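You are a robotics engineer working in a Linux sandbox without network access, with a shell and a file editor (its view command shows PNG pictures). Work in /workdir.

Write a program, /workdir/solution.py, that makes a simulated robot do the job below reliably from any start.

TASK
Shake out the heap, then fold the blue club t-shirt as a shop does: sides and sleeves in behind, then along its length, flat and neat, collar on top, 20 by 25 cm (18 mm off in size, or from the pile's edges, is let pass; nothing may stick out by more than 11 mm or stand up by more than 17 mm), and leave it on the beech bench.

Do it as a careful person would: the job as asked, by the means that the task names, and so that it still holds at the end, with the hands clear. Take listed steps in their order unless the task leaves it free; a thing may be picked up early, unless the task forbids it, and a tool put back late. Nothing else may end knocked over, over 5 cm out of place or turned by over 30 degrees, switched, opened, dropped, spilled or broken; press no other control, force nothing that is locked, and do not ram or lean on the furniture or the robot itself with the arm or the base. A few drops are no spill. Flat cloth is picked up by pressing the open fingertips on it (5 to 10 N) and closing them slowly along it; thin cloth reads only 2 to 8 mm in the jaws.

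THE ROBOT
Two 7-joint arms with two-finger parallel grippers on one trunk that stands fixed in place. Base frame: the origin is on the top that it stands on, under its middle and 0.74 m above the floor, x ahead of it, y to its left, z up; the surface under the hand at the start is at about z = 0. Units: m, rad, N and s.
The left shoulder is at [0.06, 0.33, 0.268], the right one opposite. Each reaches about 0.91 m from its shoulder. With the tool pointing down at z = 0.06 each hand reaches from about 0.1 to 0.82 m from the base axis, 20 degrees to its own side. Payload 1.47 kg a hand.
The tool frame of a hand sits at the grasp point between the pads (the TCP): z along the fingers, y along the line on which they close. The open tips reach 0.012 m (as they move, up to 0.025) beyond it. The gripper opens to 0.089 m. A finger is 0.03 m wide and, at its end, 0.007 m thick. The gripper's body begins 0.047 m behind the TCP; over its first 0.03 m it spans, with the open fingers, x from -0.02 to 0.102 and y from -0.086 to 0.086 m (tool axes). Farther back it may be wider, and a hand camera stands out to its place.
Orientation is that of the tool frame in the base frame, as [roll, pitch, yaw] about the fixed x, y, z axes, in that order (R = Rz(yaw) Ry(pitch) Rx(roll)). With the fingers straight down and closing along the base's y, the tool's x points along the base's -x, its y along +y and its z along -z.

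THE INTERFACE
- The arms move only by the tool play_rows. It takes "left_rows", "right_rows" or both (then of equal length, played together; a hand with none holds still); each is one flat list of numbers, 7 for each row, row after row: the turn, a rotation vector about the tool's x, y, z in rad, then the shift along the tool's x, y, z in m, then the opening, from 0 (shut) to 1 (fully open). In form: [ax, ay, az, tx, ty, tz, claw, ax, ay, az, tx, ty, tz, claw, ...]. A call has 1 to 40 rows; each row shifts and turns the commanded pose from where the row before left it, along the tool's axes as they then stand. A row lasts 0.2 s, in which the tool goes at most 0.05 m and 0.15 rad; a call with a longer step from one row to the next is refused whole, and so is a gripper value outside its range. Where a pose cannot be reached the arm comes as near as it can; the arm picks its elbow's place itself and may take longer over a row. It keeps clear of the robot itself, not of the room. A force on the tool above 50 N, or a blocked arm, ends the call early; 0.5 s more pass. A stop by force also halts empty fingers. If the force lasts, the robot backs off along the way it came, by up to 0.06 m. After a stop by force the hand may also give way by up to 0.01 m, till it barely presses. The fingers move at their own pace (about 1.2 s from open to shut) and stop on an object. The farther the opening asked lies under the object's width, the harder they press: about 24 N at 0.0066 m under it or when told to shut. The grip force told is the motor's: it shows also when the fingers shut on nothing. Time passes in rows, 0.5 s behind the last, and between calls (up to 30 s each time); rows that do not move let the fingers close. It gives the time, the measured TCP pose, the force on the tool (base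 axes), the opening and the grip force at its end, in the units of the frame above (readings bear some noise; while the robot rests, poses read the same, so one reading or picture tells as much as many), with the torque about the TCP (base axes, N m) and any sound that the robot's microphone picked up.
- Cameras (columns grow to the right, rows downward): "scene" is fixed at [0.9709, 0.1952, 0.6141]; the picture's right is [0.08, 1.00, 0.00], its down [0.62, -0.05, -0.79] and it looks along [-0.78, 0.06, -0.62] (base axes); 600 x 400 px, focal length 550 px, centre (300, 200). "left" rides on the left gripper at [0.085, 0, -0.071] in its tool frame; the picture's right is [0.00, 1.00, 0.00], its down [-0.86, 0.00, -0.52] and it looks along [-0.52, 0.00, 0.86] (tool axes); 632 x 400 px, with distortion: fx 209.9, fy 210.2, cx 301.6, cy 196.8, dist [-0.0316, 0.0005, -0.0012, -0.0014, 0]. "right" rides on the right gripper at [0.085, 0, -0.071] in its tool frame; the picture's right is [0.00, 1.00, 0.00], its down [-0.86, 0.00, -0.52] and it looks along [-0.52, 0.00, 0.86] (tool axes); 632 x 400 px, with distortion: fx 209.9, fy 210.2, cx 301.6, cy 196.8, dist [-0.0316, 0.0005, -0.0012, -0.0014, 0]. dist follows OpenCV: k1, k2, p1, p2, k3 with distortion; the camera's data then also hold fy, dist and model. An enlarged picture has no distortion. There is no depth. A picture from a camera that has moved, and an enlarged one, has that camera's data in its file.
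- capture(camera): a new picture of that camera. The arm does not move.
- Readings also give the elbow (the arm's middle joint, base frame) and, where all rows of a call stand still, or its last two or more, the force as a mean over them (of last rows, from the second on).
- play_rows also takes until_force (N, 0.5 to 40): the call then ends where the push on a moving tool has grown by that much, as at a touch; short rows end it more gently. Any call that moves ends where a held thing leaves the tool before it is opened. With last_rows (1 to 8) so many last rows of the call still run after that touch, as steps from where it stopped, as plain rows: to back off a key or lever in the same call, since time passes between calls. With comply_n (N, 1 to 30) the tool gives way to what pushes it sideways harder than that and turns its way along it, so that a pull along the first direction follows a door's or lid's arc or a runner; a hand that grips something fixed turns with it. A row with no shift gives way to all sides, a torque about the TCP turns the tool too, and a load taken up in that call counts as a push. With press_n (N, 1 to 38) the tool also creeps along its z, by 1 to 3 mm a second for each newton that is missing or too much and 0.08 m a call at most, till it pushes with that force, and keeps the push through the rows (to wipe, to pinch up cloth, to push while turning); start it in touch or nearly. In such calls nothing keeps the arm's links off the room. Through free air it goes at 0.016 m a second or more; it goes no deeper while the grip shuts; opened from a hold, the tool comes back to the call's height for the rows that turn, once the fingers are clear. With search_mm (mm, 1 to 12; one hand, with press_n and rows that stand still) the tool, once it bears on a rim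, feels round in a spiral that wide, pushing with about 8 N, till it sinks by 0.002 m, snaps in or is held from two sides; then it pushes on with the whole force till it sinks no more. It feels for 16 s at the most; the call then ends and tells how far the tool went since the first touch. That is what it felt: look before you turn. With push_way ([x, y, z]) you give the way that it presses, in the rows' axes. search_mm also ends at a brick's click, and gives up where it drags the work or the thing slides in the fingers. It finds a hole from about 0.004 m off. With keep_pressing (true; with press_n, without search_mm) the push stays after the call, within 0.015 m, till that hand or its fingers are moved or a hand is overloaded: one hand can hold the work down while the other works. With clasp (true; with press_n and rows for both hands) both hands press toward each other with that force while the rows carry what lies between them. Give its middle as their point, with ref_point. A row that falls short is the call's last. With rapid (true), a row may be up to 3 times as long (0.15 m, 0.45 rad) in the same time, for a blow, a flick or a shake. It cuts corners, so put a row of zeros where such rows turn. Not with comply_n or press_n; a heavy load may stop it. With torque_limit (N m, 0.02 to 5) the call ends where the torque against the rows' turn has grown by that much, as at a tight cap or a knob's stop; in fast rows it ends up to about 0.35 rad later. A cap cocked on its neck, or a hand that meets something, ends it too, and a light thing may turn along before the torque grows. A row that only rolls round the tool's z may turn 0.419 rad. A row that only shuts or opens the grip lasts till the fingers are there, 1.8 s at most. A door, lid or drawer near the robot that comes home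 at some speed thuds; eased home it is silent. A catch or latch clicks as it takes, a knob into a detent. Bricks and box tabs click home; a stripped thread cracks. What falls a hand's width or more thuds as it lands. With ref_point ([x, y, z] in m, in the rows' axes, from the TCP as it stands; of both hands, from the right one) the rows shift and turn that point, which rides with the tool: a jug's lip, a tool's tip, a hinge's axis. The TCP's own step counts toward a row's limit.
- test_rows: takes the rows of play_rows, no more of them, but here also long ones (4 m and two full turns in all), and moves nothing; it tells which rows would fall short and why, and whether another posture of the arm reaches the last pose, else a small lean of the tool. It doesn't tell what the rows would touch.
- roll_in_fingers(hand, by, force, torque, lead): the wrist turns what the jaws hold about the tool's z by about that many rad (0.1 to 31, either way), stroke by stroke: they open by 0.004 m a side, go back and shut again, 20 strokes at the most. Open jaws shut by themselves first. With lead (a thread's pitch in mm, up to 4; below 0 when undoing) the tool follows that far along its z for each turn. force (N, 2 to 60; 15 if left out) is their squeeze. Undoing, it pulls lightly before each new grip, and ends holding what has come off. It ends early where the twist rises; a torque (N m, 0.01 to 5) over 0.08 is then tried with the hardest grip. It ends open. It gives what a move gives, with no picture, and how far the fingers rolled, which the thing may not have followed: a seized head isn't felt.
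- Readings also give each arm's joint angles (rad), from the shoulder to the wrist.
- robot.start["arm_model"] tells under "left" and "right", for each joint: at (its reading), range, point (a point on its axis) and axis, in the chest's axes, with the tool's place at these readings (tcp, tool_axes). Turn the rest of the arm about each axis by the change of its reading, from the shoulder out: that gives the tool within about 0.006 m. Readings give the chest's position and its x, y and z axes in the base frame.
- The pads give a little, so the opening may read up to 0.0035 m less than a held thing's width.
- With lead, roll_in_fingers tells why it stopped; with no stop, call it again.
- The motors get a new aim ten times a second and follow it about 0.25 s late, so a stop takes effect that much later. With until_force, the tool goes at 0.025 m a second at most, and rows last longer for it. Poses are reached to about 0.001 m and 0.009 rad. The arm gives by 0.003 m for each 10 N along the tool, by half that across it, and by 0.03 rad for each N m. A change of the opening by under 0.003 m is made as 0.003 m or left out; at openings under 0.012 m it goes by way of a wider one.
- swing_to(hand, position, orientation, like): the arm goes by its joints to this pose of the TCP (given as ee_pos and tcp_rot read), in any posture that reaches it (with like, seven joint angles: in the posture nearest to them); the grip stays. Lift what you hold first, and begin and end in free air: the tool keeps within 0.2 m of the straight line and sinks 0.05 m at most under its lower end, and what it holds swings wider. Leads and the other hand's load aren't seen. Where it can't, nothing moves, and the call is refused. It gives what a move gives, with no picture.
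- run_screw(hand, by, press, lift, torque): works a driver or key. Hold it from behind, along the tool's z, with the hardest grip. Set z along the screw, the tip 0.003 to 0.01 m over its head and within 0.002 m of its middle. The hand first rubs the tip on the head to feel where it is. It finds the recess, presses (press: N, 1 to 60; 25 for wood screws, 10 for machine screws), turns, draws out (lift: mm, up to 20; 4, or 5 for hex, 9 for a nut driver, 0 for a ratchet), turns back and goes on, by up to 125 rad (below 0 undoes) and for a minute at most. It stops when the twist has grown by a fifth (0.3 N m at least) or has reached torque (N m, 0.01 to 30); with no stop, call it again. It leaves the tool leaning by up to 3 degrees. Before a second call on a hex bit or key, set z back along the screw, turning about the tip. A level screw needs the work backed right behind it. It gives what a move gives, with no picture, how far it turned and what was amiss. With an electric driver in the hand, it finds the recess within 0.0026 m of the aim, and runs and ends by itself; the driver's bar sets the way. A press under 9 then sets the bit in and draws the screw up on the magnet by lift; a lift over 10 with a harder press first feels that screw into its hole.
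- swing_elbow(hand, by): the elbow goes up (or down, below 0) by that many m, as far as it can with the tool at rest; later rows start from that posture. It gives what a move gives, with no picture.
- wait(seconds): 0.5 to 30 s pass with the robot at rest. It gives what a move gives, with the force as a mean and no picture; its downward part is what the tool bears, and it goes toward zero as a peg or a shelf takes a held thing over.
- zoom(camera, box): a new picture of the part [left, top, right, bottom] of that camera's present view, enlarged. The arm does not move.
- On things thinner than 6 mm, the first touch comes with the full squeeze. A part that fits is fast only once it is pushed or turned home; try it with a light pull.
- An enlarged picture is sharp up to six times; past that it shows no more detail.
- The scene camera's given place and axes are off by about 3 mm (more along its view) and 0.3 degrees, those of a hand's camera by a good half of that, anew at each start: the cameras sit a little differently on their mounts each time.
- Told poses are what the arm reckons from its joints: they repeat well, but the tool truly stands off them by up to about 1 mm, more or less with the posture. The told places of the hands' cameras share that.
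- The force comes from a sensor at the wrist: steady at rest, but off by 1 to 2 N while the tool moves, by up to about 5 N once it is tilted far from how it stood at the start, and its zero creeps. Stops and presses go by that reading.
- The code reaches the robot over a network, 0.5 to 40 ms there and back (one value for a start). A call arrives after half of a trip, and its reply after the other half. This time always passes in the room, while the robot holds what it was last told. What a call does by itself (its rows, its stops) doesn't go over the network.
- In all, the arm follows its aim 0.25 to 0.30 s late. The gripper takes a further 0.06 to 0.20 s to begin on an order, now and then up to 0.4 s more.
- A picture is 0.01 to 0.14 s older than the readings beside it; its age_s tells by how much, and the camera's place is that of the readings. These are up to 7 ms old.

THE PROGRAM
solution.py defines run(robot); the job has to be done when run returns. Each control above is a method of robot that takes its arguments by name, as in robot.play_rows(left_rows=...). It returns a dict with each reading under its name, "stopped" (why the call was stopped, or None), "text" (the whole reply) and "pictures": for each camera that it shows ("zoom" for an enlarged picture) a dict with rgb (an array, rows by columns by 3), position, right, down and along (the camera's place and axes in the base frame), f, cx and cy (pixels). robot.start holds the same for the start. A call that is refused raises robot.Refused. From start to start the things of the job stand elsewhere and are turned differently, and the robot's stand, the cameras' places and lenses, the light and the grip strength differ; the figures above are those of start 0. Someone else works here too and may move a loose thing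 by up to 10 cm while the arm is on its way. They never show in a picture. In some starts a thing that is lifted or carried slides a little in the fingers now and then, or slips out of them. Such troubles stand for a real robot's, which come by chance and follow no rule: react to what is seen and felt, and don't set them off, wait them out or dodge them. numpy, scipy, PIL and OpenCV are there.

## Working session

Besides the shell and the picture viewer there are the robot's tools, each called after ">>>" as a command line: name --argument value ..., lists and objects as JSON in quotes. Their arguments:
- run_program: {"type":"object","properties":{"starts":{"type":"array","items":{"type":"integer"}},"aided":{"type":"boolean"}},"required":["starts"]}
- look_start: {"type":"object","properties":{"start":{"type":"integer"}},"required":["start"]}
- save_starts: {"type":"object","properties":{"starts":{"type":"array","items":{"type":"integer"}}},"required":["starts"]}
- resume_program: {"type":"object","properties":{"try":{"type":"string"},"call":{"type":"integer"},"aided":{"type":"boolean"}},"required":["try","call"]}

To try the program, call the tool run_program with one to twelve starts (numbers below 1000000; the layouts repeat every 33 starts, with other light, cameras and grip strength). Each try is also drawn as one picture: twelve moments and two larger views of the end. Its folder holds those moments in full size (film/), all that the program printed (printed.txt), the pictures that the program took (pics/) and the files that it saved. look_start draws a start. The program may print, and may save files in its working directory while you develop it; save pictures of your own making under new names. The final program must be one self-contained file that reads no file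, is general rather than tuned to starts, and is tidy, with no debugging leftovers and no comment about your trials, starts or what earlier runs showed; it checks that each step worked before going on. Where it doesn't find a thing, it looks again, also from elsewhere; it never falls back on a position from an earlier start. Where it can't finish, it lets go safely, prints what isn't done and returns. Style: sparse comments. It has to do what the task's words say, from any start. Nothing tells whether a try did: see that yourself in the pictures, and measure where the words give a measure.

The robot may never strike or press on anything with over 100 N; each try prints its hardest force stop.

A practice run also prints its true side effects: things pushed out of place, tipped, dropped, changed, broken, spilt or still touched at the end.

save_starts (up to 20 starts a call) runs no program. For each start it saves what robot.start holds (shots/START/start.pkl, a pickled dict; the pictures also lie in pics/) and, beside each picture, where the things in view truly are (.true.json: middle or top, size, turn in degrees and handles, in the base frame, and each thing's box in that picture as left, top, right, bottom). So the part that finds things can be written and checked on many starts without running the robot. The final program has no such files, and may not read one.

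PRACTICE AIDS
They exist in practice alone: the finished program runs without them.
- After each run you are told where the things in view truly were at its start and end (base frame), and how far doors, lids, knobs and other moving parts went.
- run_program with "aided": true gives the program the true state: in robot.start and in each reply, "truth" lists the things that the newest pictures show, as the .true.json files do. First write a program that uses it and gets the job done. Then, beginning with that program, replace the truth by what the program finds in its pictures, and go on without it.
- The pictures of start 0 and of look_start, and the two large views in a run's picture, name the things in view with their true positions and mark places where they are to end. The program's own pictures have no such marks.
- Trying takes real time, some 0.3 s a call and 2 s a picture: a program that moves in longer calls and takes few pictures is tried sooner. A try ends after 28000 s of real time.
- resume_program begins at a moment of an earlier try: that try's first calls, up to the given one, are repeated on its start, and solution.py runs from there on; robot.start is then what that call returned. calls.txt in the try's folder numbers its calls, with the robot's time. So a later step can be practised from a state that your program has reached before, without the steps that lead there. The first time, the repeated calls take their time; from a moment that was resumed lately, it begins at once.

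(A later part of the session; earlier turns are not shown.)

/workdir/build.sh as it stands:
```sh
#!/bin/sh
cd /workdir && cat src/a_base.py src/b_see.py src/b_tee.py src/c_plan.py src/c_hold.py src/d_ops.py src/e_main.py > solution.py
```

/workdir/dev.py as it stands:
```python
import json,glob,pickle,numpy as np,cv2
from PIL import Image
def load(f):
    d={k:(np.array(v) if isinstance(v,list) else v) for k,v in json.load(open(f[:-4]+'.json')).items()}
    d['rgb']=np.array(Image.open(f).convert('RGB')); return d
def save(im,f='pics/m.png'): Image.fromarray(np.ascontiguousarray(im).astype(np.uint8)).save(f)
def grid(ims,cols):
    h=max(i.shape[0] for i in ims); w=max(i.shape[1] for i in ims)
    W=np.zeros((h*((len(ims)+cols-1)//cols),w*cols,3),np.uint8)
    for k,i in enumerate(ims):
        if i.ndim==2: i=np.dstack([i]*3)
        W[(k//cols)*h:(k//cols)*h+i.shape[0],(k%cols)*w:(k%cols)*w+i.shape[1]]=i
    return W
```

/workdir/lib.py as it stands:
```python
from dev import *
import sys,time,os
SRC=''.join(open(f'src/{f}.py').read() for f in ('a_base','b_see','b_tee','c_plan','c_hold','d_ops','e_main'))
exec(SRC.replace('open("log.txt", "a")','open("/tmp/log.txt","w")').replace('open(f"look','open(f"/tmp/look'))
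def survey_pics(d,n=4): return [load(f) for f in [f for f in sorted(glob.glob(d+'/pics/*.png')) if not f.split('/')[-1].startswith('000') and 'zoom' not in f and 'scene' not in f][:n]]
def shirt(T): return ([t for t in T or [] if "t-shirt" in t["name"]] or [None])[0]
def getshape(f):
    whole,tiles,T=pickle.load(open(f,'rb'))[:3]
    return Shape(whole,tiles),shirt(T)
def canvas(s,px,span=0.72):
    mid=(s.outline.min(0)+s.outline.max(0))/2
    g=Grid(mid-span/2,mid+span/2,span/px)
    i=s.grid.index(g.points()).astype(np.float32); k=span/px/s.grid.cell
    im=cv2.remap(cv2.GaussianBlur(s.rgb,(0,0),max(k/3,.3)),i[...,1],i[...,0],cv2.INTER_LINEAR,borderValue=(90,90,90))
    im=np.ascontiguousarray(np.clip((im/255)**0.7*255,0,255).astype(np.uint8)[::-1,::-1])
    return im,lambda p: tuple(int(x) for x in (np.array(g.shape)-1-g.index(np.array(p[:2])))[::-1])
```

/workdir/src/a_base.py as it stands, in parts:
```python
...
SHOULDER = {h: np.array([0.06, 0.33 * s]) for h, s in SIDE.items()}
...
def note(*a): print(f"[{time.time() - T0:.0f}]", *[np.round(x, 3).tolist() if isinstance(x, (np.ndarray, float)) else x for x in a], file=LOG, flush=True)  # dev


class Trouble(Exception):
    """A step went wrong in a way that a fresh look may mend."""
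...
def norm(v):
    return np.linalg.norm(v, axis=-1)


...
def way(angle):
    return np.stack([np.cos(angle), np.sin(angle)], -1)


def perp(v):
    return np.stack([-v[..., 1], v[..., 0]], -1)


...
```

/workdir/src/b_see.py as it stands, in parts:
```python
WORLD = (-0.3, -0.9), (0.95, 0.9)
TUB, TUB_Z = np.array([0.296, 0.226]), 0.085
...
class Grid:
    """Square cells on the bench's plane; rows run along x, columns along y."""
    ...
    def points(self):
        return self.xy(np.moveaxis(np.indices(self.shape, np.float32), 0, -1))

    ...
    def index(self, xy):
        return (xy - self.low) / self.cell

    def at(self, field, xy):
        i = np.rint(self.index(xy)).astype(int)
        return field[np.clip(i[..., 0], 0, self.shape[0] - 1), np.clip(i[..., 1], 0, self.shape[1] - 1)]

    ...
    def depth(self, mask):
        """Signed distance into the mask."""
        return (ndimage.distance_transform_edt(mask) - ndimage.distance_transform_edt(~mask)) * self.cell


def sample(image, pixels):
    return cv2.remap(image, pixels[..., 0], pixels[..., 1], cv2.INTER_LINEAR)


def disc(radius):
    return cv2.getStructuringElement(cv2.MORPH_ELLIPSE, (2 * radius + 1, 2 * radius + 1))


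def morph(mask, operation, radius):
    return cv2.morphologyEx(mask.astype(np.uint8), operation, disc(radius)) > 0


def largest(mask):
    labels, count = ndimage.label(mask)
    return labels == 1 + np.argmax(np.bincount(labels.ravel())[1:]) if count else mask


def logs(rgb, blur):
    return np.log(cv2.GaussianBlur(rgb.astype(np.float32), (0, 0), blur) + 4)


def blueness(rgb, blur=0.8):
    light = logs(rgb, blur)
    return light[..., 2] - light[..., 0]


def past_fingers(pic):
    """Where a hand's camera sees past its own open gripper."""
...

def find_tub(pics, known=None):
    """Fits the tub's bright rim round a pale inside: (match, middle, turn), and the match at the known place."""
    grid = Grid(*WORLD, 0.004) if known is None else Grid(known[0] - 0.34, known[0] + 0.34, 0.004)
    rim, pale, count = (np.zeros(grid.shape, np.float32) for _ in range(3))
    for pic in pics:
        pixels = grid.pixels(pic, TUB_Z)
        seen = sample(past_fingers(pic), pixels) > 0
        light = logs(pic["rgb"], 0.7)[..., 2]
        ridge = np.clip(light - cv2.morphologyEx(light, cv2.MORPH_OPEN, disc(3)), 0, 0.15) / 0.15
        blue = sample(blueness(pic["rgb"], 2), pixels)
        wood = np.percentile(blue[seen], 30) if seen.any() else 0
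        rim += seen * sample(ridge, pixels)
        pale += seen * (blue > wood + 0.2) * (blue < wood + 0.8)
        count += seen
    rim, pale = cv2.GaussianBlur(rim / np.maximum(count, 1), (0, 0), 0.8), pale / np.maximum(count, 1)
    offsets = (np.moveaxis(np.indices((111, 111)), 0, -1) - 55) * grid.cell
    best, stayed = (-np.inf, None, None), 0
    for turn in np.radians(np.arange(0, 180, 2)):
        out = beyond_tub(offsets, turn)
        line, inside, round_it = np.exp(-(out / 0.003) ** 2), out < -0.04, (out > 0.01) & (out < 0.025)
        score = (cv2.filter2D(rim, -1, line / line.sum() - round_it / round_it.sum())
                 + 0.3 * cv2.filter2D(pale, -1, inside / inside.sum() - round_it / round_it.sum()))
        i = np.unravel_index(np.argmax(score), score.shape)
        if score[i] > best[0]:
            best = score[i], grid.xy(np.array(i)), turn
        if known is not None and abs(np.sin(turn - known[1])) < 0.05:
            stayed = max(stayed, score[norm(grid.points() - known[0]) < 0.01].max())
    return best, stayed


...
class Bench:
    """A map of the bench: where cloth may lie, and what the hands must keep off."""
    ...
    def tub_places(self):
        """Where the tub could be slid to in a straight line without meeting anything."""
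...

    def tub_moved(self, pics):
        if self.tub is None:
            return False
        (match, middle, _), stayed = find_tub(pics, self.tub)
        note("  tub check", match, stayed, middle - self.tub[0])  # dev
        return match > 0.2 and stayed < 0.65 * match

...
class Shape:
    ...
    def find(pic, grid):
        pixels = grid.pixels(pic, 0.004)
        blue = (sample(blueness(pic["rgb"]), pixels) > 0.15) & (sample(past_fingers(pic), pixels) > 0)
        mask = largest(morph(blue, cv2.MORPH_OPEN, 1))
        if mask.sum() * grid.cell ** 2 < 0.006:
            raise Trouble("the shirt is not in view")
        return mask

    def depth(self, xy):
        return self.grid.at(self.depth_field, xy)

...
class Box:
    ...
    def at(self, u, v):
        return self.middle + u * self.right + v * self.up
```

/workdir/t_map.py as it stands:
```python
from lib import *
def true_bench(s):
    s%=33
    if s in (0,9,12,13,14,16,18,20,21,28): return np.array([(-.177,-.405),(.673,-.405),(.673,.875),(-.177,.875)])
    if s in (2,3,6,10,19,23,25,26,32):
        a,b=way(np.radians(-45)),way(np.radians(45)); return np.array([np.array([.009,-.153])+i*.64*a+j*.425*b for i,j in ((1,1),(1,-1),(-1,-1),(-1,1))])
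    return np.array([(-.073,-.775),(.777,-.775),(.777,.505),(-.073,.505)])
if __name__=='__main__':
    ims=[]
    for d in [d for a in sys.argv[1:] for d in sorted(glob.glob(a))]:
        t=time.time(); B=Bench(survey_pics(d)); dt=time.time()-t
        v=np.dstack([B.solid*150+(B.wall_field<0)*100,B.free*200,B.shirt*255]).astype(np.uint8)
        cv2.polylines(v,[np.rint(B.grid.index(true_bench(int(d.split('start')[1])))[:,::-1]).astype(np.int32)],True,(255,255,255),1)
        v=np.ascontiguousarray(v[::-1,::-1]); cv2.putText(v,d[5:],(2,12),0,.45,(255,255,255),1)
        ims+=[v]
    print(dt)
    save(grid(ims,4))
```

>>> run_program --starts '[2,3,6,10,19,25,26,32,14,28,11,21]' --aided true

```text
start 2: the program ran to its end; ended at 109 s after 84 calls; force stops 0; side effects: none; picture: runs/014_start2/film.png
truly, at the start (base frame, m): beech bench top [0.009, -0.153, 0.0], turned -45.0 degrees; blue club t-shirt middle [0.197, 0.035, 0.032], its own corners (two of the hem, then the upper outer ends) [[0.245, 0.079, 0.002], [0.189, 0.028, 0.001], [0.078, 0.024, 0.001], [0.176, 0.116, 0.001]], the middle of its top edge [0.082, 0.065, 0.003], 18% lying open
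truly, at the end (base frame, m): beech bench top [0.009, -0.153, 0.0], turned -45.0 degrees; blue club t-shirt middle [0.197, 0.035, 0.032], its own corners (two of the hem, then the upper outer ends) [[0.245, 0.079, 0.002], [0.189, 0.028, 0.001], [0.078, 0.024, 0.001], [0.176, 0.116, 0.001]], the middle of its top edge [0.082, 0.065, 0.003], 18% lying open
True

start 3: the program ran to its end; ended at 109 s after 84 calls; force stops 0; side effects: none; picture: runs/014_start3/film.png
truly, at the start (base frame, m): beech bench top [0.009, -0.153, 0.0], turned -45.0 degrees; blue club t-shirt middle [0.18, 0.05, 0.032], its own corners (two of the hem, then the upper outer ends) [[0.153, 0.108, 0.002], [0.184, 0.039, 0.001], [0.153, -0.068, 0.001], [0.096, 0.054, 0.001]], the middle of its top edge [0.116, -0.051, 0.003], 18% lying open
truly, at the end (base frame, m): beech bench top [0.009, -0.153, 0.0], turned -45.0 degrees; blue club t-shirt middle [0.18, 0.05, 0.032], its own corners (two of the hem, then the upper outer ends) [[0.153, 0.108, 0.002], [0.184, 0.039, 0.001], [0.153, -0.068, 0.001], [0.096, 0.054, 0.001]], the middle of its top edge [0.116, -0.051, 0.003], 18% lying open
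True

start 6: the program ran to its end; ended at 143 s after 103 calls; force stops 0; side effects: none; picture: runs/014_start6/film.png
truly, at the start (base frame, m): blue club t-shirt middle [0.19, 0.015, 0.032], its own corners (two of the hem, then the upper outer ends) [[0.248, -0.013, 0.002], [0.18, 0.02, 0.001], [0.136, 0.122, 0.001], [0.258, 0.065, 0.001]], the middle of its top edge [0.175, 0.133, 0.003], 18% lying open
truly, at the end (base frame, m): beech bench top [0.009, -0.153, 0.0], turned -45.0 degrees; blue club t-shirt middle [0.19, 0.015, 0.032], its own corners (two of the hem, then the upper outer ends) [[0.248, -0.013, 0.002], [0.18, 0.02, 0.001], [0.136, 0.122, 0.001], [0.258, 0.065, 0.001]], the middle of its top edge [0.175, 0.133, 0.003], 18% lying open
True

start 10: the program ran to its end; ended at 114 s after 84 calls; force stops 0; side effects: none; picture: runs/014_start10/film.png
truly, at the start (base frame, m): blue club t-shirt middle [0.172, 0.031, 0.03], its own corners (two of the hem, then the upper outer ends) [[0.097, 0.058, 0.002], [0.159, 0.003, 0.005], [0.153, -0.053, 0.001], [0.125, 0.124, 0.001]], the middle of its top edge [0.268, -0.002, 0.009], 18% lying open
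truly, at the end (base frame, m): blue club t-shirt middle [0.172, 0.031, 0.03], its own corners (two of the hem, then the upper outer ends) [[0.097, 0.058, 0.002], [0.159, 0.003, 0.005], [0.153, -0.053, 0.001], [0.125, 0.124, 0.001]], the middle of its top edge [0.268, -0.002, 0.009], 18% lying open
True

start 19: the program ran to its end; ended at 116 s after 84 calls; force stops 0; side effects: none; picture: runs/014_start19/film.png
truly, at the start (base frame, m): blue club t-shirt middle [0.184, 0.035, 0.03], its own corners (two of the hem, then the upper outer ends) [[0.257, 0.068, 0.002], [0.174, 0.064, 0.005], [0.139, 0.109, 0.001], [0.283, 0.0, 0.001]], the middle of its top edge [0.092, -0.008, 0.009], 18% lying open; shirt tub middle [0.358, -0.465, 0.043], turned 63.0 degrees
truly, at the end (base frame, m): beech bench top [0.009, -0.153, 0.0], turned -45.0 degrees; blue club t-shirt middle [0.184, 0.035, 0.03], its own corners (two of the hem, then the upper outer ends) [[0.257, 0.068, 0.002], [0.174, 0.064, 0.005], [0.139, 0.109, 0.001], [0.283, 0.0, 0.001]], the middle of its top edge [0.092, -0.008, 0.009], 18% lying open
True

start 25: the program ran to its end; ended at 126 s after 96 calls; force stops 0; side effects: none; picture: runs/014_start25/film.png
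truly, at the start (base frame, m): beech bench top [0.009, -0.153, 0.0], turned -45.0 degrees; blue club t-shirt middle [0.18, 0.037, 0.03], its own corners (two of the hem, then the upper outer ends) [[0.22, 0.107, 0.002], [0.155, 0.055, 0.005], [0.101, 0.07, 0.001], [0.28, 0.068, 0.001]], the middle of its top edge [0.132, -0.051, 0.009], 17% lying open
truly, at the end (base frame, m): blue club t-shirt middle [0.18, 0.037, 0.03], its own corners (two of the hem, then the upper outer ends) [[0.22, 0.107, 0.002], [0.155, 0.055, 0.005], [0.101, 0.07, 0.001], [0.28, 0.068, 0.001]], the middle of its top edge [0.132, -0.051, 0.009], 17% lying open
True

start 26: the program ran to its end; ended at 117 s after 84 calls; force stops 0; side effects: none; picture: runs/014_start26/film.png
truly, at the start (base frame, m): beech bench top [0.009, -0.153, 0.0], turned -45.0 degrees; blue club t-shirt middle [0.173, 0.034, 0.03], its own corners (two of the hem, then the upper outer ends) [[0.124, 0.098, 0.002], [0.148, 0.018, 0.005], [0.112, -0.026, 0.001], [0.184, 0.138, 0.001]], the middle of its top edge [0.236, -0.045, 0.009], 18% lying open
truly, at the end (base frame, m): beech bench top [0.009, -0.153, 0.0], turned -45.0 degrees; blue club t-shirt middle [0.173, 0.034, 0.03], its own corners (two of the hem, then the upper outer ends) [[0.124, 0.098, 0.002], [0.148, 0.018, 0.005], [0.112, -0.026, 0.001], [0.184, 0.138, 0.001]], the middle of its top edge [0.236, -0.045, 0.009], 18% lying open
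True

start 32: the program ran to its end; ended at 108 s after 84 calls; force stops 0; side effects: none; picture: runs/014_start32/film.png
truly, at the start (base frame, m): beech bench top [0.009, -0.153, 0.0], turned -45.0 degrees; blue club t-shirt middle [0.173, 0.028, 0.03], its own corners (two of the hem, then the upper outer ends) [[0.093, 0.022, 0.002], [0.172, -0.003, 0.005], [0.19, -0.057, 0.001], [0.091, 0.094, 0.001]], the middle of its top edge [0.273, 0.037, 0.009], 18% lying open
truly, at the end (base frame, m): beech bench top [0.009, -0.153, 0.0], turned -45.0 degrees; blue club t-shirt middle [0.173, 0.028, 0.03], its own corners (two of the hem, then the upper outer ends) [[0.093, 0.022, 0.002], [0.172, -0.003, 0.005], [0.19, -0.057, 0.001], [0.091, 0.094, 0.001]], the middle of its top edge [0.273, 0.037, 0.009], 18% lying open
True

start 14: the program ran to its end; ended at 114 s after 84 calls; force stops 0; side effects: none; picture: runs/014_start14/film.png
truly, at the start (base frame, m): beech bench top [0.248, 0.235, 0.0], turned -90.0 degrees; blue club t-shirt middle [0.495, 0.251, 0.03], its own corners (two of the hem, then the upper outer ends) [[0.482, 0.33, 0.002], [0.464, 0.249, 0.005], [0.412, 0.227, 0.001], [0.553, 0.338, 0.001]], the middle of its top edge [0.513, 0.152, 0.009], 17% lying open; shirt tub middle [0.352, -0.127, 0.043], turned 27.0 degrees; landing pad middle [0.293, 0.663, 0.024], its own corners [[0.284, 0.669, 0.001], [0.367, 0.575, 0.01], [0.304, 0.612, 0.09], [0.189, 0.777, 0.001]], 19% lying open
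truly, at the end (base frame, m): beech bench top [0.248, 0.235, 0.0], turned -90.0 degrees; blue club t-shirt middle [0.495, 0.251, 0.03], its own corners (two of the hem, then the upper outer ends) [[0.482, 0.33, 0.002], [0.464, 0.249, 0.005], [0.412, 0.227, 0.001], [0.553, 0.338, 0.001]], the middle of its top edge [0.513, 0.152, 0.009], 17% lying open
True

start 28: the program ran to its end; ended at 109 s after 84 calls; force stops 0; side effects: none; picture: runs/014_start28/film.png
truly, at the start (base frame, m): beech bench top [0.248, 0.235, 0.0], turned -90.0 degrees; blue club t-shirt middle [0.479, 0.242, 0.032], its own corners (two of the hem, then the upper outer ends) [[0.429, 0.202, 0.002], [0.488, 0.248, 0.001], [0.599, 0.242, 0.001], [0.494, 0.159, 0.001]], the middle of its top edge [0.591, 0.202, 0.003], 18% lying open; shirt tub middle [0.392, -0.108, 0.043], turned 8.0 degrees; landing pad middle [0.293, 0.663, 0.024], its own corners [[0.285, 0.669, 0.001], [0.367, 0.575, 0.01], [0.304, 0.612, 0.09], [0.189, 0.777, 0.001]], 19% lying open
truly, at the end (base frame, m): beech bench top [0.248, 0.235, 0.0], turned -90.0 degrees; blue club t-shirt middle [0.479, 0.242, 0.032], its own corners (two of the hem, then the upper outer ends) [[0.429, 0.202, 0.002], [0.488, 0.248, 0.001], [0.599, 0.242, 0.001], [0.494, 0.159, 0.001]], the middle of its top edge [0.591, 0.202, 0.003], 18% lying open
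False

start 11: the program ran to its end; ended at 108 s after 84 calls; force stops 0; side effects: shirt tub was pushed out of place; picture: runs/014_start11/film.png
truly, at the start (base frame, m): beech bench top [0.352, -0.135, 0.0], turned 90.0 degrees; blue club t-shirt middle [0.096, -0.142, 0.03], its own corners (two of the hem, then the upper outer ends) [[0.042, -0.082, 0.002], [0.072, -0.16, 0.005], [0.04, -0.207, 0.001], [0.098, -0.037, 0.001]], the middle of its top edge [0.165, -0.215, 0.009], 17% lying open; landing pad middle [0.308, -0.563, 0.024], its own corners [[0.316, -0.569, 0.001], [0.233, -0.475, 0.01], [0.296, -0.512, 0.09], [0.411, -0.677, 0.001]], 19% lying open; shirt tub middle [0.459, 0.196, 0.043], turned -174.0 degrees
truly, at the end (base frame, m): beech bench top [0.352, -0.135, 0.0], turned 90.0 degrees; blue club t-shirt middle [0.096, -0.142, 0.03], its own corners (two of the hem, then the upper outer ends) [[0.042, -0.082, 0.002], [0.072, -0.16, 0.005], [0.04, -0.207, 0.001], [0.098, -0.037, 0.001]], the middle of its top edge [0.165, -0.215, 0.009], 17% lying open
False

start 21: the program ran to its end; ended at 110 s after 84 calls; force stops 0; side effects: none; picture: runs/014_start21/film.png
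truly, at the start (base frame, m): beech bench top [0.248, 0.235, 0.0], turned -90.0 degrees; blue club t-shirt middle [0.491, 0.246, 0.03], its own corners (two of the hem, then the upper outer ends) [[0.421, 0.285, 0.002], [0.474, 0.221, 0.005], [0.459, 0.166, 0.001], [0.46, 0.346, 0.001]], the middle of its top edge [0.58, 0.199, 0.009], 18% lying open; shirt tub middle [0.383, -0.173, 0.043], turned 29.0 degrees; landing pad middle [0.293, 0.663, 0.024], its own corners [[0.285, 0.669, 0.001], [0.367, 0.575, 0.01], [0.304, 0.612, 0.09], [0.189, 0.777, 0.001]], 19% lying open
truly, at the end (base frame, m): beech bench top [0.248, 0.235, 0.0], turned -90.0 degrees; blue club t-shirt middle [0.491, 0.246, 0.03], its own corners (two of the hem, then the upper outer ends) [[0.421, 0.285, 0.002], [0.474, 0.221, 0.005], [0.459, 0.166, 0.001], [0.46, 0.346, 0.001]], the middle of its top edge [0.58, 0.199, 0.009], 18% lying open
True
```

```bash
cd /workdir && for s in 2 3 6 10 19 25 26 32 14 28 11 21; do echo "== $s"; grep -v "swing [0-9]\| play " runs/014_start$s/log.txt | cut -c1-200; done; sed -n 1,60p runs/014_start10/log.txt | grep " play " | cut -c1-170
```

```text
== 2
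[32] TUB 0.4591254 [0.224, -0.508] 64.0
[32] truth []
[41] SITES {('left', 1): 0.15, ('left', -1): 0.276, ('right', -1): 0.474, ('right', 1): 0.293}
[41]   slide -0.428 right [0.326, -0.558, 0.061, 1.117, 0.0, 0.0, 0.6] [0.297, -0.605, 0.061, 1.117, 0.0, 0.0, 0.0]
[58]   tub check 0.31437337 0.304223 [-0.008, -0.012]
[98] TUB 0.4176476 [0.196, -0.556] 64.0
[104] SITES {('left', 1): 0.125, ('left', -1): 0.227, ('right', -1): 0.399, ('right', 1): 0.288}
[104] truth []
[135] TUB 0.41414842 [0.2, -0.552] 64.0
[135]   slide 0.022 right [0.302, -0.602, 0.061, 1.117, 0.0, 0.0, 0.6] [0.327, -0.56, 0.061, 1.117, 0.0, 0.0, 0.0]
[146]   tub check 0.32763618 0.289371 [-0.008, -0.012]
[186] TUB 0.46166855 [0.228, -0.512] 64.0
[212] TUB 0.45862195 [0.228, -0.512] 64.0
[212] truth []
== 3
[34] TUB 0.38025376 [0.32, -0.488] 40.0
[34] truth []
[40] SITES {('left', 1): 0.305, ('left', -1): 0.407, ('right', -1): 0.497, ('right', 1): 0.405}
[40]   slide -0.455 right [0.433, -0.393, 0.061, 2.269, 0.0, 0.0, 0.6] [0.428, -0.46, 0.061, 2.269, 0.0, 0.0, 0.0]
[58]   tub check 0.31093603 0.2942399 [-0.032, 0.02]
[100] TUB 0.30847204 [0.32, -0.548] 40.0
[107] SITES {('left', 1): 0.204, ('left', -1): 0.323, ('right', -1): 0.407, ('right', 1): 0.326}
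[107] truth []
[138] TUB 0.3062173 [0.32, -0.548] 40.0
[138]   slide 0.086 right [0.433, -0.453, 0.061, 2.269, 0.0, 0.0, 0.6] [0.428, -0.4, 0.061, 2.269, 0.0, 0.0, 0.0]
[149]   tub check 0.4326017 0.4326017 [0.0, -0.004]
[187] TUB 0.37917715 [0.32, -0.492] 40.0
[213] TUB 0.37993184 [0.32, -0.492] 40.0
[213] truth []
== 6
[32] TUB 0.32153243 [0.288, -0.548] 52.0
[32] truth []
[40] SITES {('left', 1): 0.206, ('left', -1): 0.295, ('right', -1): 0.489, ('right', 1): 0.304}
[41]   slide -0.499 right [0.197, -0.665, 0.061, -0.663, 0.0, 0.0, 0.6] [0.179, -0.717, 0.061, -0.663, 0.0, 0.0, 0.0]
[60]   tub check 0.2824251 0.17077881 [0.08, -0.24]
[87] TUB 0.32075328 [0.288, -0.548] 52.0
[92] SITES {('left', 1): 0.206, ('left', -1): 0.297, ('right', -1): 0.491, ('right', 1): 0.313}
[92]   slide -0.499 right [0.197, -0.665, 0.061, -0.663, 0.0, 0.0, 0.6] [0.179, -0.717, 0.061, -0.663, 0.0, 0.0, 0.0]
[110]   tub check 0.27808756 0.20488857 [-0.192, -0.34]
[150] TUB 0.27531308 [0.272, -0.592] 52.0
[156] SITES {('left', 1): 0.162, ('left', -1): 0.243, ('right', -1): 0.438, ('right', 1): 0.317}
[156] truth []
[189] TUB 0.27310264 [0.272, -0.592] 52.0
[189]   slide 0.076 right [0.181, -0.709, 0.061, -0.663, 0.0, 0.0, 0.6] [0.194, -0.672, 0.061, -0.663, 0.0, 0.0, 0.0]
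[202]   tub check 0.11930868 0.09375264 [-0.14, -0.316]
[243] TUB 0.32433102 [0.288, -0.552] 52.0
[269] TUB 0.32574314 [0.288, -0.552] 52.0
[269] truth []
== 10
[39] TUB 0.4529733 [0.332, -0.432] 42.0
[39] truth []
[44] SITES {('left', 1): 0.57, ('left', -1): 0.704, ('right', -1): 0.712, ('right', 1): 0.628}
[45]   slide -0.426 right [0.442, -0.333, 0.061, 2.304, 0.0, 0.0, 0.6] [0.47, -0.441, 0.061, 2.304, 0.0, 0.0, 0.0]
[63]   tub check 0.38913324 0.38913324 [-0.004, 0.0]
[106] TUB 0.2881949 [0.36, -0.536] 42.0
[111] SITES {('left', 1): 0.309, ('left', -1): 0.4, ('right', -1): 0.418, ('right', 1): 0.419}
[111] truth []
[146] TUB 0.2861712 [0.36, -0.536] 42.0
[146]   slide 0.036 right [0.47, -0.437, 0.061, 2.304, 0.0, 0.0, 0.6] [0.44, -0.336, 0.061, 2.304, 0.0, 0.0, 0.0]
[158]   tub check 0.30180037 0.28860635 [-0.024, 0.024]
[201] TUB 0.4556049 [0.336, -0.432] 42.0
[227] TUB 0.4601162 [0.336, -0.432] 42.0
[227] truth []
== 19
[33] TUB 0.38801843 [0.36, -0.464] 64.0
[33] truth []
[38] SITES {('left', 1): 0.549, ('left', -1): 0.639, ('right', -1): 0.609, ('right', 1): 0.589}
[39]   slide -0.438 right [0.295, -0.597, 0.061, -0.454, 0.0, 0.0, 0.6] [0.265, -0.643, 0.061, -0.454, 0.0, 0.0, 0.0]
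[59]   tub check 0.27481395 0.26275295 [-0.036, 0.012]
[102] TUB 0.3758376 [0.332, -0.504] 64.0
[107] SITES {('left', 1): 0.343, ('left', -1): 0.423, ('right', -1): 0.553, ('right', 1): 0.394}
[107] truth []
[141] TUB 0.37365744 [0.328, -0.508] 64.0
[141]   slide 0.01 right [0.263, -0.641, 0.061, -0.454, 0.0, 0.0, 0.6] [0.295, -0.598, 0.061, -0.454, 0.0, 0.0, 0.0]
[155]   tub check 0.3178474 0.29438728 [0.128, -0.212]
[198] TUB 0.38632149 [0.36, -0.464] 64.0
[224] TUB 0.3817601 [0.36, -0.464] 64.0
[224] truth []
== 25
[33] TUB 0.39065227 [0.328, -0.42] 32.0
[33] truth []
[40] SITES {('left', 1): 0.572, ('left', -1): 0.692, ('right', -1): 0.724, ('right', 1): 0.623}
[40]   slide -0.598 right [0.454, -0.342, 0.061, 2.129, 0.0, 0.0, 0.6] [0.306, -0.597, 0.061, 2.129, 0.0, 0.0, 0.0]
[58]   tub check 0.37488717 0.37488717 [-0.004, -0.004]
[101] TUB 0.24400805 [0.512, 0.868] 46.0
[106] SITES {('left', 1): 0.162, ('left', -1): 0.205, ('right', -1): 0.395, ('right', 1): 0.293}
[106] truth []
[138] TUB 0.23563617 [0.512, 0.868] 46.0
[166] TUB 0.23479667 [0.184, -0.672] 32.0
[166]   slide 0.02 right [0.31, -0.594, 0.061, 2.129, 0.0, 0.0, 0.6] [0.456, -0.342, 0.061, 2.129, 0.0, 0.0, 0.0]
[177]   tub check 0.40412468 0.40412468 [-0.004, -0.004]
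[219] TUB 0.39289144 [0.332, -0.416] 32.0
[246] TUB 0.3942526 [0.332, -0.416] 32.0
[246] truth []
== 26
[42] TUB 0.3851549 [0.392, -0.432] 24.0
[43] truth []
[53] SITES {('left', 1): 0.632, ('left', -1): 0.666, ('right', -1): 0.623, ('right', 1): 0.635}
[53]   slide -0.642 right [0.527, -0.372, 0.061, 1.99, 0.0, 0.0, 0.6] [0.315, -0.615, 0.061, 1.99, 0.0, 0.0, 0.0]
[71]   tub check 0.31671837 0.30819348 [0.228, -0.132]
[122] TUB 0.28688413 [0.18, -0.672] 24.0
[130] SITES {('left', 1): 0.16, ('left', -1): 0.183, ('right', -1): 0.392, ('right', 1): 0.299}
[130] truth []
[164] TUB 0.28452006 [0.18, -0.672] 24.0
[165]   slide 0.036 right [0.315, -0.612, 0.061, 1.99, 0.0, 0.0, 0.6] [0.525, -0.375, 0.061, 1.99, 0.0, 0.0, 0.0]
[177]   tub check 0.12867494 0.12867494 [-0.004, 0.004]
[224] TUB 0.3912897 [0.392, -0.432] 24.0
[251] TUB 0.39220804 [0.392, -0.432] 24.0
[251] truth []
== 32
[41] TUB 0.36429498 [0.368, -0.46] 44.0
[41] truth []
[53] SITES {('left', 1): 0.515, ('left', -1): 0.705, ('right', -1): 0.609, ('right', 1): 0.632}
[53]   slide -0.454 right [0.474, -0.357, 0.061, 2.339, 0.0, 0.0, 0.6] [0.466, -0.422, 0.061, 2.339, 0.0, 0.0, 0.0]
[71]   tub check 0.4012404 0.4012404 [-0.004, 0.0]
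[113] TUB 0.30842572 [0.36, -0.524] 44.0
[125] SITES {('left', 1): 0.288, ('left', -1): 0.44, ('right', -1): 0.443, ('right', 1): 0.436}
[125] truth []
[160] TUB 0.30694908 [0.36, -0.524] 44.0
[160]   slide 0.086 right [0.466, -0.421, 0.061, 2.339, 0.0, 0.0, 0.6] [0.481, -0.362, 0.061, 2.339, 0.0, 0.0, 0.0]
[171]   tub check 0.42666483 0.42666483 [0.0, -0.004]
[210] TUB 0.33648533 [0.376, -0.464] 44.0
[241] TUB 0.3344596 [0.376, -0.464] 44.0
[241] truth []
== 14
[39] TUB 0.5490253 [0.352, -0.132] 28.0
[39] truth []
[53] SITES {('left', 1): 0.172, ('left', -1): 0.295, ('right', -1): 0.123, ('right', 1): 0.196}
[53]   slide -0.032 left [0.483, -0.063, 0.061, 2.059, 0.0, 0.0, 0.6] [0.401, -0.171, 0.061, 2.059, 0.0, 0.0, 0.0]
[73]   tub check 0.36686844 0.36686844 [0.0, 0.004]
[120] TUB 0.36415356 [0.272, -0.244] 28.0
[130] SITES {('left', 1): 0.012, ('left', -1): 0.156, ('right', -1): 0.033, ('right', 1): 0.03}
[130] truth []
[165] TUB 0.36400986 [0.272, -0.244] 28.0
[165]   slide 0.076 left [0.403, -0.175, 0.061, 2.059, 0.0, 0.0, 0.6] [0.476, -0.066, 0.061, 2.059, 0.0, 0.0, 0.0]
[177]   tub check 0.3131529 0.3131529 [0.0, 0.004]
[219] TUB 0.5609057 [0.34, -0.136] 28.0
[250] TUB 0.56161463 [0.34, -0.136] 28.0
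[250] truth []
== 28
[35] TUB 0.5763855 [0.392, -0.112] 8.0
[35] truth []
[49] SITES {('left', 1): 0.302, ('left', -1): 0.349, ('right', -1): 0.124, ('right', 1): 0.199}
[50]   slide -0.109 left [0.539, -0.091, 0.061, 1.71, 0.0, 0.0, 0.6] [0.432, -0.249, 0.061, 1.71, 0.0, 0.0, 0.0]
[68]   tub check 0.36741573 0.36741573 [0.0, 0.0]
[112] TUB 0.33074394 [0.76, 0.636] 178.0
[122] SITES {('left', 1): 0.014, ('left', -1): 0.077, ('right', -1): 0.032, ('right', 1): 0.013}
[122] truth []
[155] TUB 0.32712215 [0.76, 0.636] 178.0
[184] TUB 0.32811666 [0.76, 0.636] 178.0
[212] TUB 0.32497382 [0.76, 0.636] 178.0
[242] TUB 0.3316027 [0.76, 0.636] 178.0
[242] truth []
== 11
[36] TUB 0.55865526 [0.456, 0.196] 6.0
[36] truth []
[50] SITES {('left', 1): 0.071, ('left', -1): 0.067, ('right', -1): 0.255, ('right', 1): 0.115}
[50]   slide -0.394 left [0.468, 0.084, 0.061, 0.105, 0.0, 0.0, 0.6] [0.627, 0.263, 0.061, 0.105, 0.0, 0.0, 0.0]
[72]   tub check 0.32573223 0.32573223 [-0.004, -0.004]
[118] TUB 0.26592526 [0.82, -0.508] 90.0
[129] SITES {('left', 1): 0.011, ('left', -1): 0.01, ('right', -1): 0.026, ('right', 1): 0.0}
[129] truth []
[162] TUB 0.26662022 [0.82, -0.492] 90.0
[188] TUB 0.25759912 [0.82, -0.512] 90.0
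[217] TUB 0.2625258 [0.82, -0.504] 90.0
[247] TUB 0.26199266 [0.82, -0.516] 90.0
[247] truth []
== 21
[33] TUB 0.4890288 [0.384, -0.176] 28.0
[33] truth []
[46] SITES {('left', 1): 0.087, ('left', -1): 0.234, ('right', -1): 0.084, ('right', 1): 0.103}
[46]   slide -0.13 left [0.515, -0.107, 0.061, 2.059, 0.0, 0.0, 0.6] [0.401, -0.171, 0.061, 2.059, 0.0, 0.0, 0.0]
[63]   tub check 0.33162412 0.33162412 [0.0, 0.0]
[106] TUB 0.38720953 [0.268, -0.236] 28.0
[113] SITES {('left', 1): 0.013, ('left', -1): 0.128, ('right', -1): 0.032, ('right', 1): 0.03}
[113] truth []
[147] TUB 0.38052884 [0.268, -0.236] 28.0
[147]   slide 0.072 left [0.399, -0.167, 0.061, 2.059, 0.0, 0.0, 0.6] [0.521, -0.111, 0.061, 2.059, 0.0, 0.0, 0.0]
[161]   tub check 0.353968 0.30483314 [0.06, -0.34]
[204] TUB 0.4948779 [0.388, -0.18] 28.0
[232] TUB 0.49823105 [0.388, -0.18] 28.0
[232] truth []
[58]    play 27.9 1 {} r [0.442, -0.332, 0.16] 0.053 [0.1, 0.0, -0.2] [0.2, -0.2, -0.2, 2.4, -0.1, 1.0, -2.2] 0.04 
[65]    play 29.5 2 {} r [0.442, -0.333, 0.111] 0.053 [-0.1, 0.0, 0.1] [0.2, -0.2, -0.2, 2.5, -0.0, 0.8, -2.3] 0.07 
[68]    play 32.0 5 {'until_force': 5} r [0.442, -0.333, 0.061] 0.053 [0.0, 0.0, 0.0] [0.2, -0.0, -0.2, 2.5, -0.0, 0.6, -2.3] 0.1 
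[70]    play 33.3 1 {} r [0.442, -0.333, 0.061] 0.003 [0.3, -0.1, 0.0] [0.2, -0.0, -0.2, 2.6, -0.0, 0.6, -2.3] 0.1 
[72]    play 34.8 5 {} r [0.47, -0.441, 0.061] 0.003 [0.0, 0.0, -0.1] [0.1, 0.1, -0.4, 2.4, 0.0, 0.7, -2.6] 0.14 
[76]    play 36.9 4 {} r [0.471, -0.441, 0.16] 0.054 [0.1, -0.1, -0.2] [0.1, -0.1, -0.4, 2.3, -0.0, 1.0, -2.5] 0.08 
[88]    play 44.9 1 {} r [0.3, -0.15, 0.48] 0.088 [0.5, -0.1, 0.2] [0.6, -0.6, 0.1, 1.8, -0.1, 1.7, 0.7] -0.05 
[155]    play 76.8 1 {} r [0.47, -0.437, 0.16] 0.054 [0.1, -0.1, -0.1] [-0.0, -0.1, -0.2, 2.3, -0.0, 1.0, -2.5] 0.08 
[160]    play 78.4 2 {} r [0.47, -0.437, 0.111] 0.054 [0.1, -0.2, 0.3] [-0.0, -0.0, -0.2, 2.3, -0.0, 0.8, -2.6] 0.11 
[163]    play 81.0 6 {'until_force': 5} r [0.47, -0.437, 0.06] 0.054 [0.1, -0.1, 0.1] [-0.0, 0.1, -0.2, 2.4, 0.0, 0.7, -2.6] 0.14 
[166]    play 82.3 1 {} r [0.47, -0.437, 0.061] 0.003 [0.0, -0.3, -0.1] [-0.0, 0.1, -0.2, 2.4, 0.0, 0.7, -2.6] 0.13 
[169]    play 83.8 5 {} r [0.441, -0.336, 0.061] 0.003 [0.6, -0.8, 2.6] [0.1, -0.0, -0.1, 2.6, -0.0, 0.6, -2.3] 0.1 
[172]    play 85.9 4 {} r [0.44, -0.336, 0.158] 0.054 [0.1, -0.1, -0.4] [0.1, -0.2, -0.1, 2.4, -0.0, 1.0, -2.3] 0.04 
[182]    play 93.8 1 {} r [0.3, -0.15, 0.48] 0.089 [0.5, -0.2, 0.2] [0.6, -0.6, 0.1, 1.8, -0.1, 1.7, 0.7] -0.05 
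```

```bash
cd /workdir && cat > t_map2.py <<'EOF'
from lib import *
from t_map import true_bench
def hand_pics(d): return [f for f in sorted(glob.glob(d+'/pics/*.png')) if not f.split('/')[-1].startswith('000') and 'zoom' not in f and 'scene' not in f]
if __name__=='__main__':
    ims=[]
    for a in sys.argv[1:]:
        d,*k=a.split(':'); k=int(k[0]) if k else 0; fs=hand_pics('runs/'+d)
        B=Bench([load(f) for f in fs[:6]])
        if k: B=Bench([load(f) for f in fs[k:k+6]],B)
        v=np.dstack([B.solid*150+(B.wall_field<0)*100,B.free*200,B.shirt*255+(B.top&~B.shirt)*60]).astype(np.uint8)
        cv2.polylines(v,[np.rint(B.grid.index(true_bench(int(d.split('start')[1])))[:,::-1]).astype(np.int32)],True,(255,255,255),1)
        if B.tub:
            for p in B.tub_places(): cv2.circle(v,tuple(int(x) for x in B.grid.index(p)[::-1]),0,(255,255,0),-1)
        v=np.ascontiguousarray(v[::-1,::-1]); cv2.putText(v,a,(2,12),0,.45,(255,255,255),1)
        ims+=[v]
    save(grid(ims,4))
EOF
python3 t_map2.py 014_start2 014_start3 014_start6 014_start10 014_start19 014_start25 014_start26 014_start32 014_start14 014_start28 014_start11 014_start21 014_start25:8 014_start26:8 014_start28:8 014_start11:8; ls runs/014_start10/pics/*.png | head -12
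```

```text
runs/014_start10/pics/000_left.png
runs/014_start10/pics/000_right.png
runs/014_start10/pics/000_scene.png
runs/014_start10/pics/004_left.png
runs/014_start10/pics/005_right.png
runs/014_start10/pics/008_left.png
runs/014_start10/pics/009_right.png
runs/014_start10/pics/013_left.png
runs/014_start10/pics/014_right.png
runs/014_start10/pics/020_left.png
runs/014_start10/pics/021_right.png
runs/014_start10/pics/033_left.png
```

View /workdir/pics/m.png

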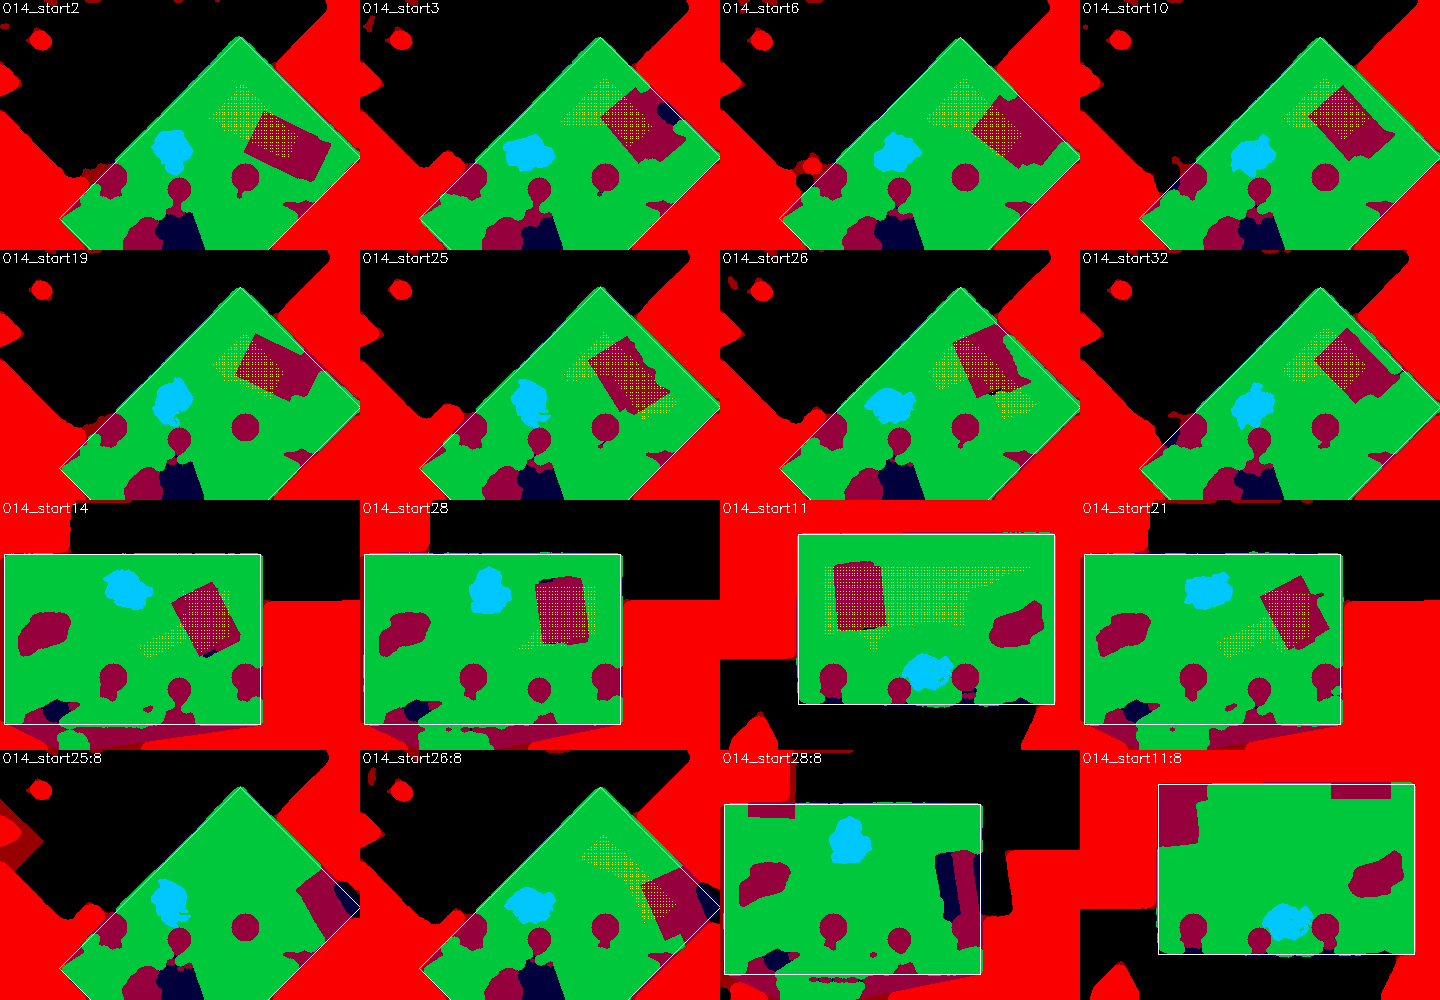

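View /workdir/runs/014_start10/pics/014_right.png

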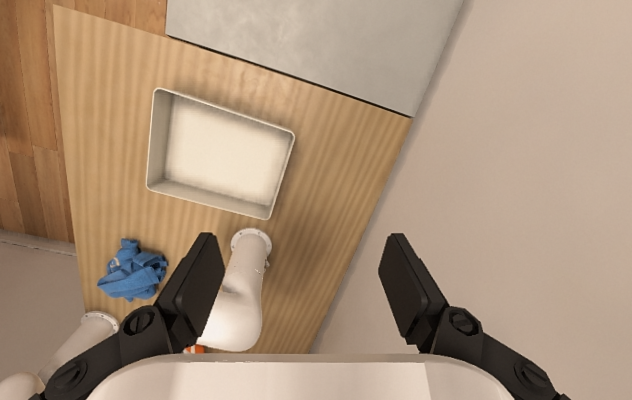

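```bash
cd /workdir && python3 - <<'EOF'
def sub(f,a,b):
    s=open(f).read(); assert s.count(a)==1,(f,a,s.count(a)); open(f,'w').write(s.replace(a,b))
f='src/b_see.py'
s=open(f).read()
a=s.index("def find_tub"); b=s.index("    def tub_moved")
new='''def find_tub(pics, allowed, known=None):
    """Fits the tub's bright rim round a pale inside: (match, middle, turn), and the match at the known place."""
    grid = Grid(*WORLD, 0.004) if known is None else Grid(known[0] - 0.34, known[0] + 0.34, 0.004)
    rim, pale, count = (np.zeros(grid.shape, np.float32) for _ in range(3))
    for pic in pics:
        pixels = grid.pixels(pic, TUB_Z)
        seen = sample(past_fingers(pic), pixels) > 0
        light = logs(pic["rgb"], 0.7)[..., 2]
        ridge = np.clip(light - cv2.morphologyEx(light, cv2.MORPH_OPEN, disc(3)), 0, 0.15) / 0.15
        blue = sample(blueness(pic["rgb"], 2), pixels)
        wood = np.percentile(blue[seen], 30) if seen.any() else 0
        rim += seen * sample(ridge, pixels)
        pale += seen * (blue > wood + 0.2) * (blue < wood + 0.8)
        count += seen
    rim, pale = cv2.GaussianBlur(rim / np.maximum(count, 1), (0, 0), 0.8), pale / np.maximum(count, 1)
    offsets = (np.moveaxis(np.indices((111, 111)), 0, -1) - 55) * grid.cell
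    best, stayed, possible = (-np.inf, None, None), 0, allowed(grid.points())
    for turn in np.radians(np.arange(0, 180, 2)):
        out = beyond_tub(offsets, turn)
        line, inside, round_it = np.exp(-(out / 0.003) ** 2), out < -0.04, (out > 0.01) & (out < 0.025)
        score = possible * (cv2.filter2D(rim, -1, line / line.sum() - round_it / round_it.sum())
                            + 0.3 * cv2.filter2D(pale, -1, inside / inside.sum() - round_it / round_it.sum()))
        i = np.unravel_index(np.argmax(score), score.shape)
        if score[i] > best[0]:
            best = score[i], grid.xy(np.array(i)), turn
        if known is not None and abs(np.sin(turn - known[1])) < 0.05:
            stayed = max(stayed, score[norm(grid.points() - known[0]) < 0.01].max())
    return best, stayed


def beyond_tub(offsets, turn):
    return (np.abs(offsets @ np.array([way(turn), perp(way(turn))]).T) - TUB / 2).max(-1)


def surfaces(pic, grid, shirt):
    """Where a picture shows the bench's wood or the shirt, the floor's redder wood, and other things."""
    pixels = grid.pixels(pic)
    light = sample(logs(pic["rgb"], 1.2), pixels)
    seen = (sample(past_fingers(pic), pixels) > 0) & (light[..., 0] > np.log(30))
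    rg, gb = light[..., 0] - light[..., 1], light[..., 1] - light[..., 2]
    blue, outside = seen & (rg + gb < -0.15), -grid.depth(shirt)
    ring = seen & (outside > 0.02) & (outside < 0.12) & (gb > 0.15)
    if ring.sum() < 100:
        return np.zeros((3, *grid.shape), bool)
    ring &= gb > 0.7 * np.percentile(gb[ring], 80)
    tint = gb - np.median(gb[ring])
    red = rg - 0.5 * gb
    red = cv2.GaussianBlur(red - np.median(red[ring]), (0, 0), 1.2)
    wood = seen & (tint > -0.13) & (tint < 0.2) & (red < 0.04) & (red > -0.08)
    floor = seen & (tint > -0.1) & (tint < 0.3) & (red >= 0.04) & (red < 0.25)
    return np.array([wood | blue, morph(floor, cv2.MORPH_OPEN, 2), seen & ~wood & ~floor & ~blue])


def blue_cells(pic, grid):
    pixels = grid.pixels(pic, 0.004)
    return (sample(blueness(pic["rgb"]), pixels) > 0.15) & (sample(past_fingers(pic), pixels) > 0)


class Bench:
    """A map of the bench: where cloth may lie, and what the hands must keep off."""

    def __init__(self, pics, earlier=None):
        grid = self.grid = Grid(*WORLD, 0.005)
        xy = grid.points()
        self.shirt = largest(morph(sum(blue_cells(pic, grid) for pic in pics) >= 2, cv2.MORPH_OPEN, 1))
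        if self.shirt.sum() * grid.cell ** 2 < 0.006:
            raise Trouble("the shirt is not in view")
        votes = np.array([surfaces(pic, grid, self.shirt) for pic in pics])
        hull = cv2.convexHull(np.argwhere(self.open_top(votes))[:, ::-1].astype(np.int32))
        self.top = earlier.top if earlier else cv2.fillConvexPoly(np.zeros(grid.shape, np.uint8), hull, 1) > 0
        self.top_field = grid.depth(self.top)
        (match, *place), _ = find_tub(pics, self.holds_tub)
        note("TUB", match, place[0], np.degrees(place[1]))  # dev
        self.tub, self.tub_home = place if match > 0.17 else None, earlier and earlier.tub_home
        self.body = (norm(xy) < 0.06) | (norm(xy - SHOULDER["left"]) < 0.07) | (norm(xy - SHOULDER["right"]) < 0.07)
        taken = self.body.copy()
        if self.tub:
            taken |= beyond_tub(xy - place[0], place[1]) < 0.004
            for vote, pic in zip(votes, pics):
                ray = (pic["position"][:2] - xy) / pic["position"][2]
                vote &= np.min([beyond_tub(xy + z * ray - place[0], place[1]) for z in (0, TUB_Z / 2, TUB_Z)], 0) > 0.006
        free = self.open_top(votes)
        void = morph(~free & votes[:, :2].any((0, 1)), cv2.MORPH_OPEN, 7)
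        self.free, self.solid = free & self.top & ~taken, morph(~free & ~void, cv2.MORPH_OPEN, 2) | taken
        self.wall_field = grid.depth(~morph(self.solid & ~self.top, cv2.MORPH_OPEN, 8))
        self.room_field, self.air_field = grid.depth(self.free), grid.depth(~self.solid)

    def open_top(self, votes):
        wood, floor, other = votes.sum(0)
        free = morph((2 * wood > other) & (wood > floor), cv2.MORPH_CLOSE, 2) | self.shirt
        labels, _ = ndimage.label(morph(free, cv2.MORPH_OPEN, 5))
        return labels == 1 + np.bincount(labels[self.shirt], minlength=2)[1:].argmax()

    def holds_tub(self, xy):
        return self.grid.at(self.top_field, xy) > 0.08

    def tub_places(self):
        """Where the tub could be slid to in a straight line without meeting anything."""
        middle, turn = self.tub
        xy = self.grid.points()
        clear = (self.free | (beyond_tub(xy - middle, turn) < 0.08)) & self.top & ~self.shirt & ~self.body
        offsets = (np.moveaxis(np.indices((91, 91)), 0, -1) - 45) * self.grid.cell
        fits = cv2.erode(clear.astype(np.uint8), (beyond_tub(offsets, turn) < 0.005).astype(np.uint8), borderValue=0) > 0
        places = xy[::3, ::3][fits[::3, ::3]]
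        fits |= norm(xy - middle) < 0.04
        return places[self.grid.at(fits, middle + np.linspace(0, 1, 20)[:, None, None] * (places - middle)).all(0)]

'''
open(f,'w').write(s[:a]+new+s[b:])
sub(f,'find_tub(pics, self.tub)','find_tub(pics, self.holds_tub, self.tub)')
sub(f,'''        pixels = grid.pixels(pic, 0.004)
        blue = (sample(blueness(pic["rgb"]), pixels) > 0.15) & (sample(past_fingers(pic), pixels) > 0)
        mask = largest(morph(blue, cv2.MORPH_OPEN, 1))
''','''        mask = largest(morph(blue_cells(pic, grid), cv2.MORPH_OPEN, 1))
''')
EOF
python3 t_map2.py 014_start2 014_start3 014_start6 014_start10 014_start19 014_start25 014_start26 014_start32 014_start14 014_start28 014_start11 014_start21 014_start25:8 014_start26:8 014_start28:8 014_start11:8; grep TUB /tmp/log.txt
```

```text
[1] TUB 0.4591254 [0.224, -0.508] 64.0
[3] TUB 0.38025376 [0.32, -0.488] 40.0
[4] TUB 0.32153243 [0.288, -0.548] 52.0
[6] TUB 0.4529733 [0.332, -0.432] 42.0
[7] TUB 0.38801843 [0.36, -0.464] 64.0
[9] TUB 0.39065227 [0.328, -0.42] 32.0
[10] TUB 0.3851549 [0.392, -0.432] 24.0
[12] TUB 0.36429498 [0.368, -0.46] 44.0
[14] TUB 0.5490253 [0.352, -0.132] 28.0
[15] TUB 0.5763855 [0.392, -0.112] 8.0
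[17] TUB 0.55865526 [0.456, 0.196] 6.0
[19] TUB 0.4890288 [0.384, -0.176] 28.0
[20] TUB 0.39065227 [0.328, -0.42] 32.0
[22] TUB 0.22396418 [0.184, -0.672] 32.0
[24] TUB 0.3851549 [0.392, -0.432] 24.0
[25] TUB 0.28688413 [0.18, -0.672] 24.0
[27] TUB 0.5763855 [0.392, -0.112] 8.0
[29] TUB 0.3196056 [0.284, -0.272] 8.0
[30] TUB 0.55865526 [0.456, 0.196] 6.0
[31] TUB 0.24928592 [0.616, 0.376] 6.0
```

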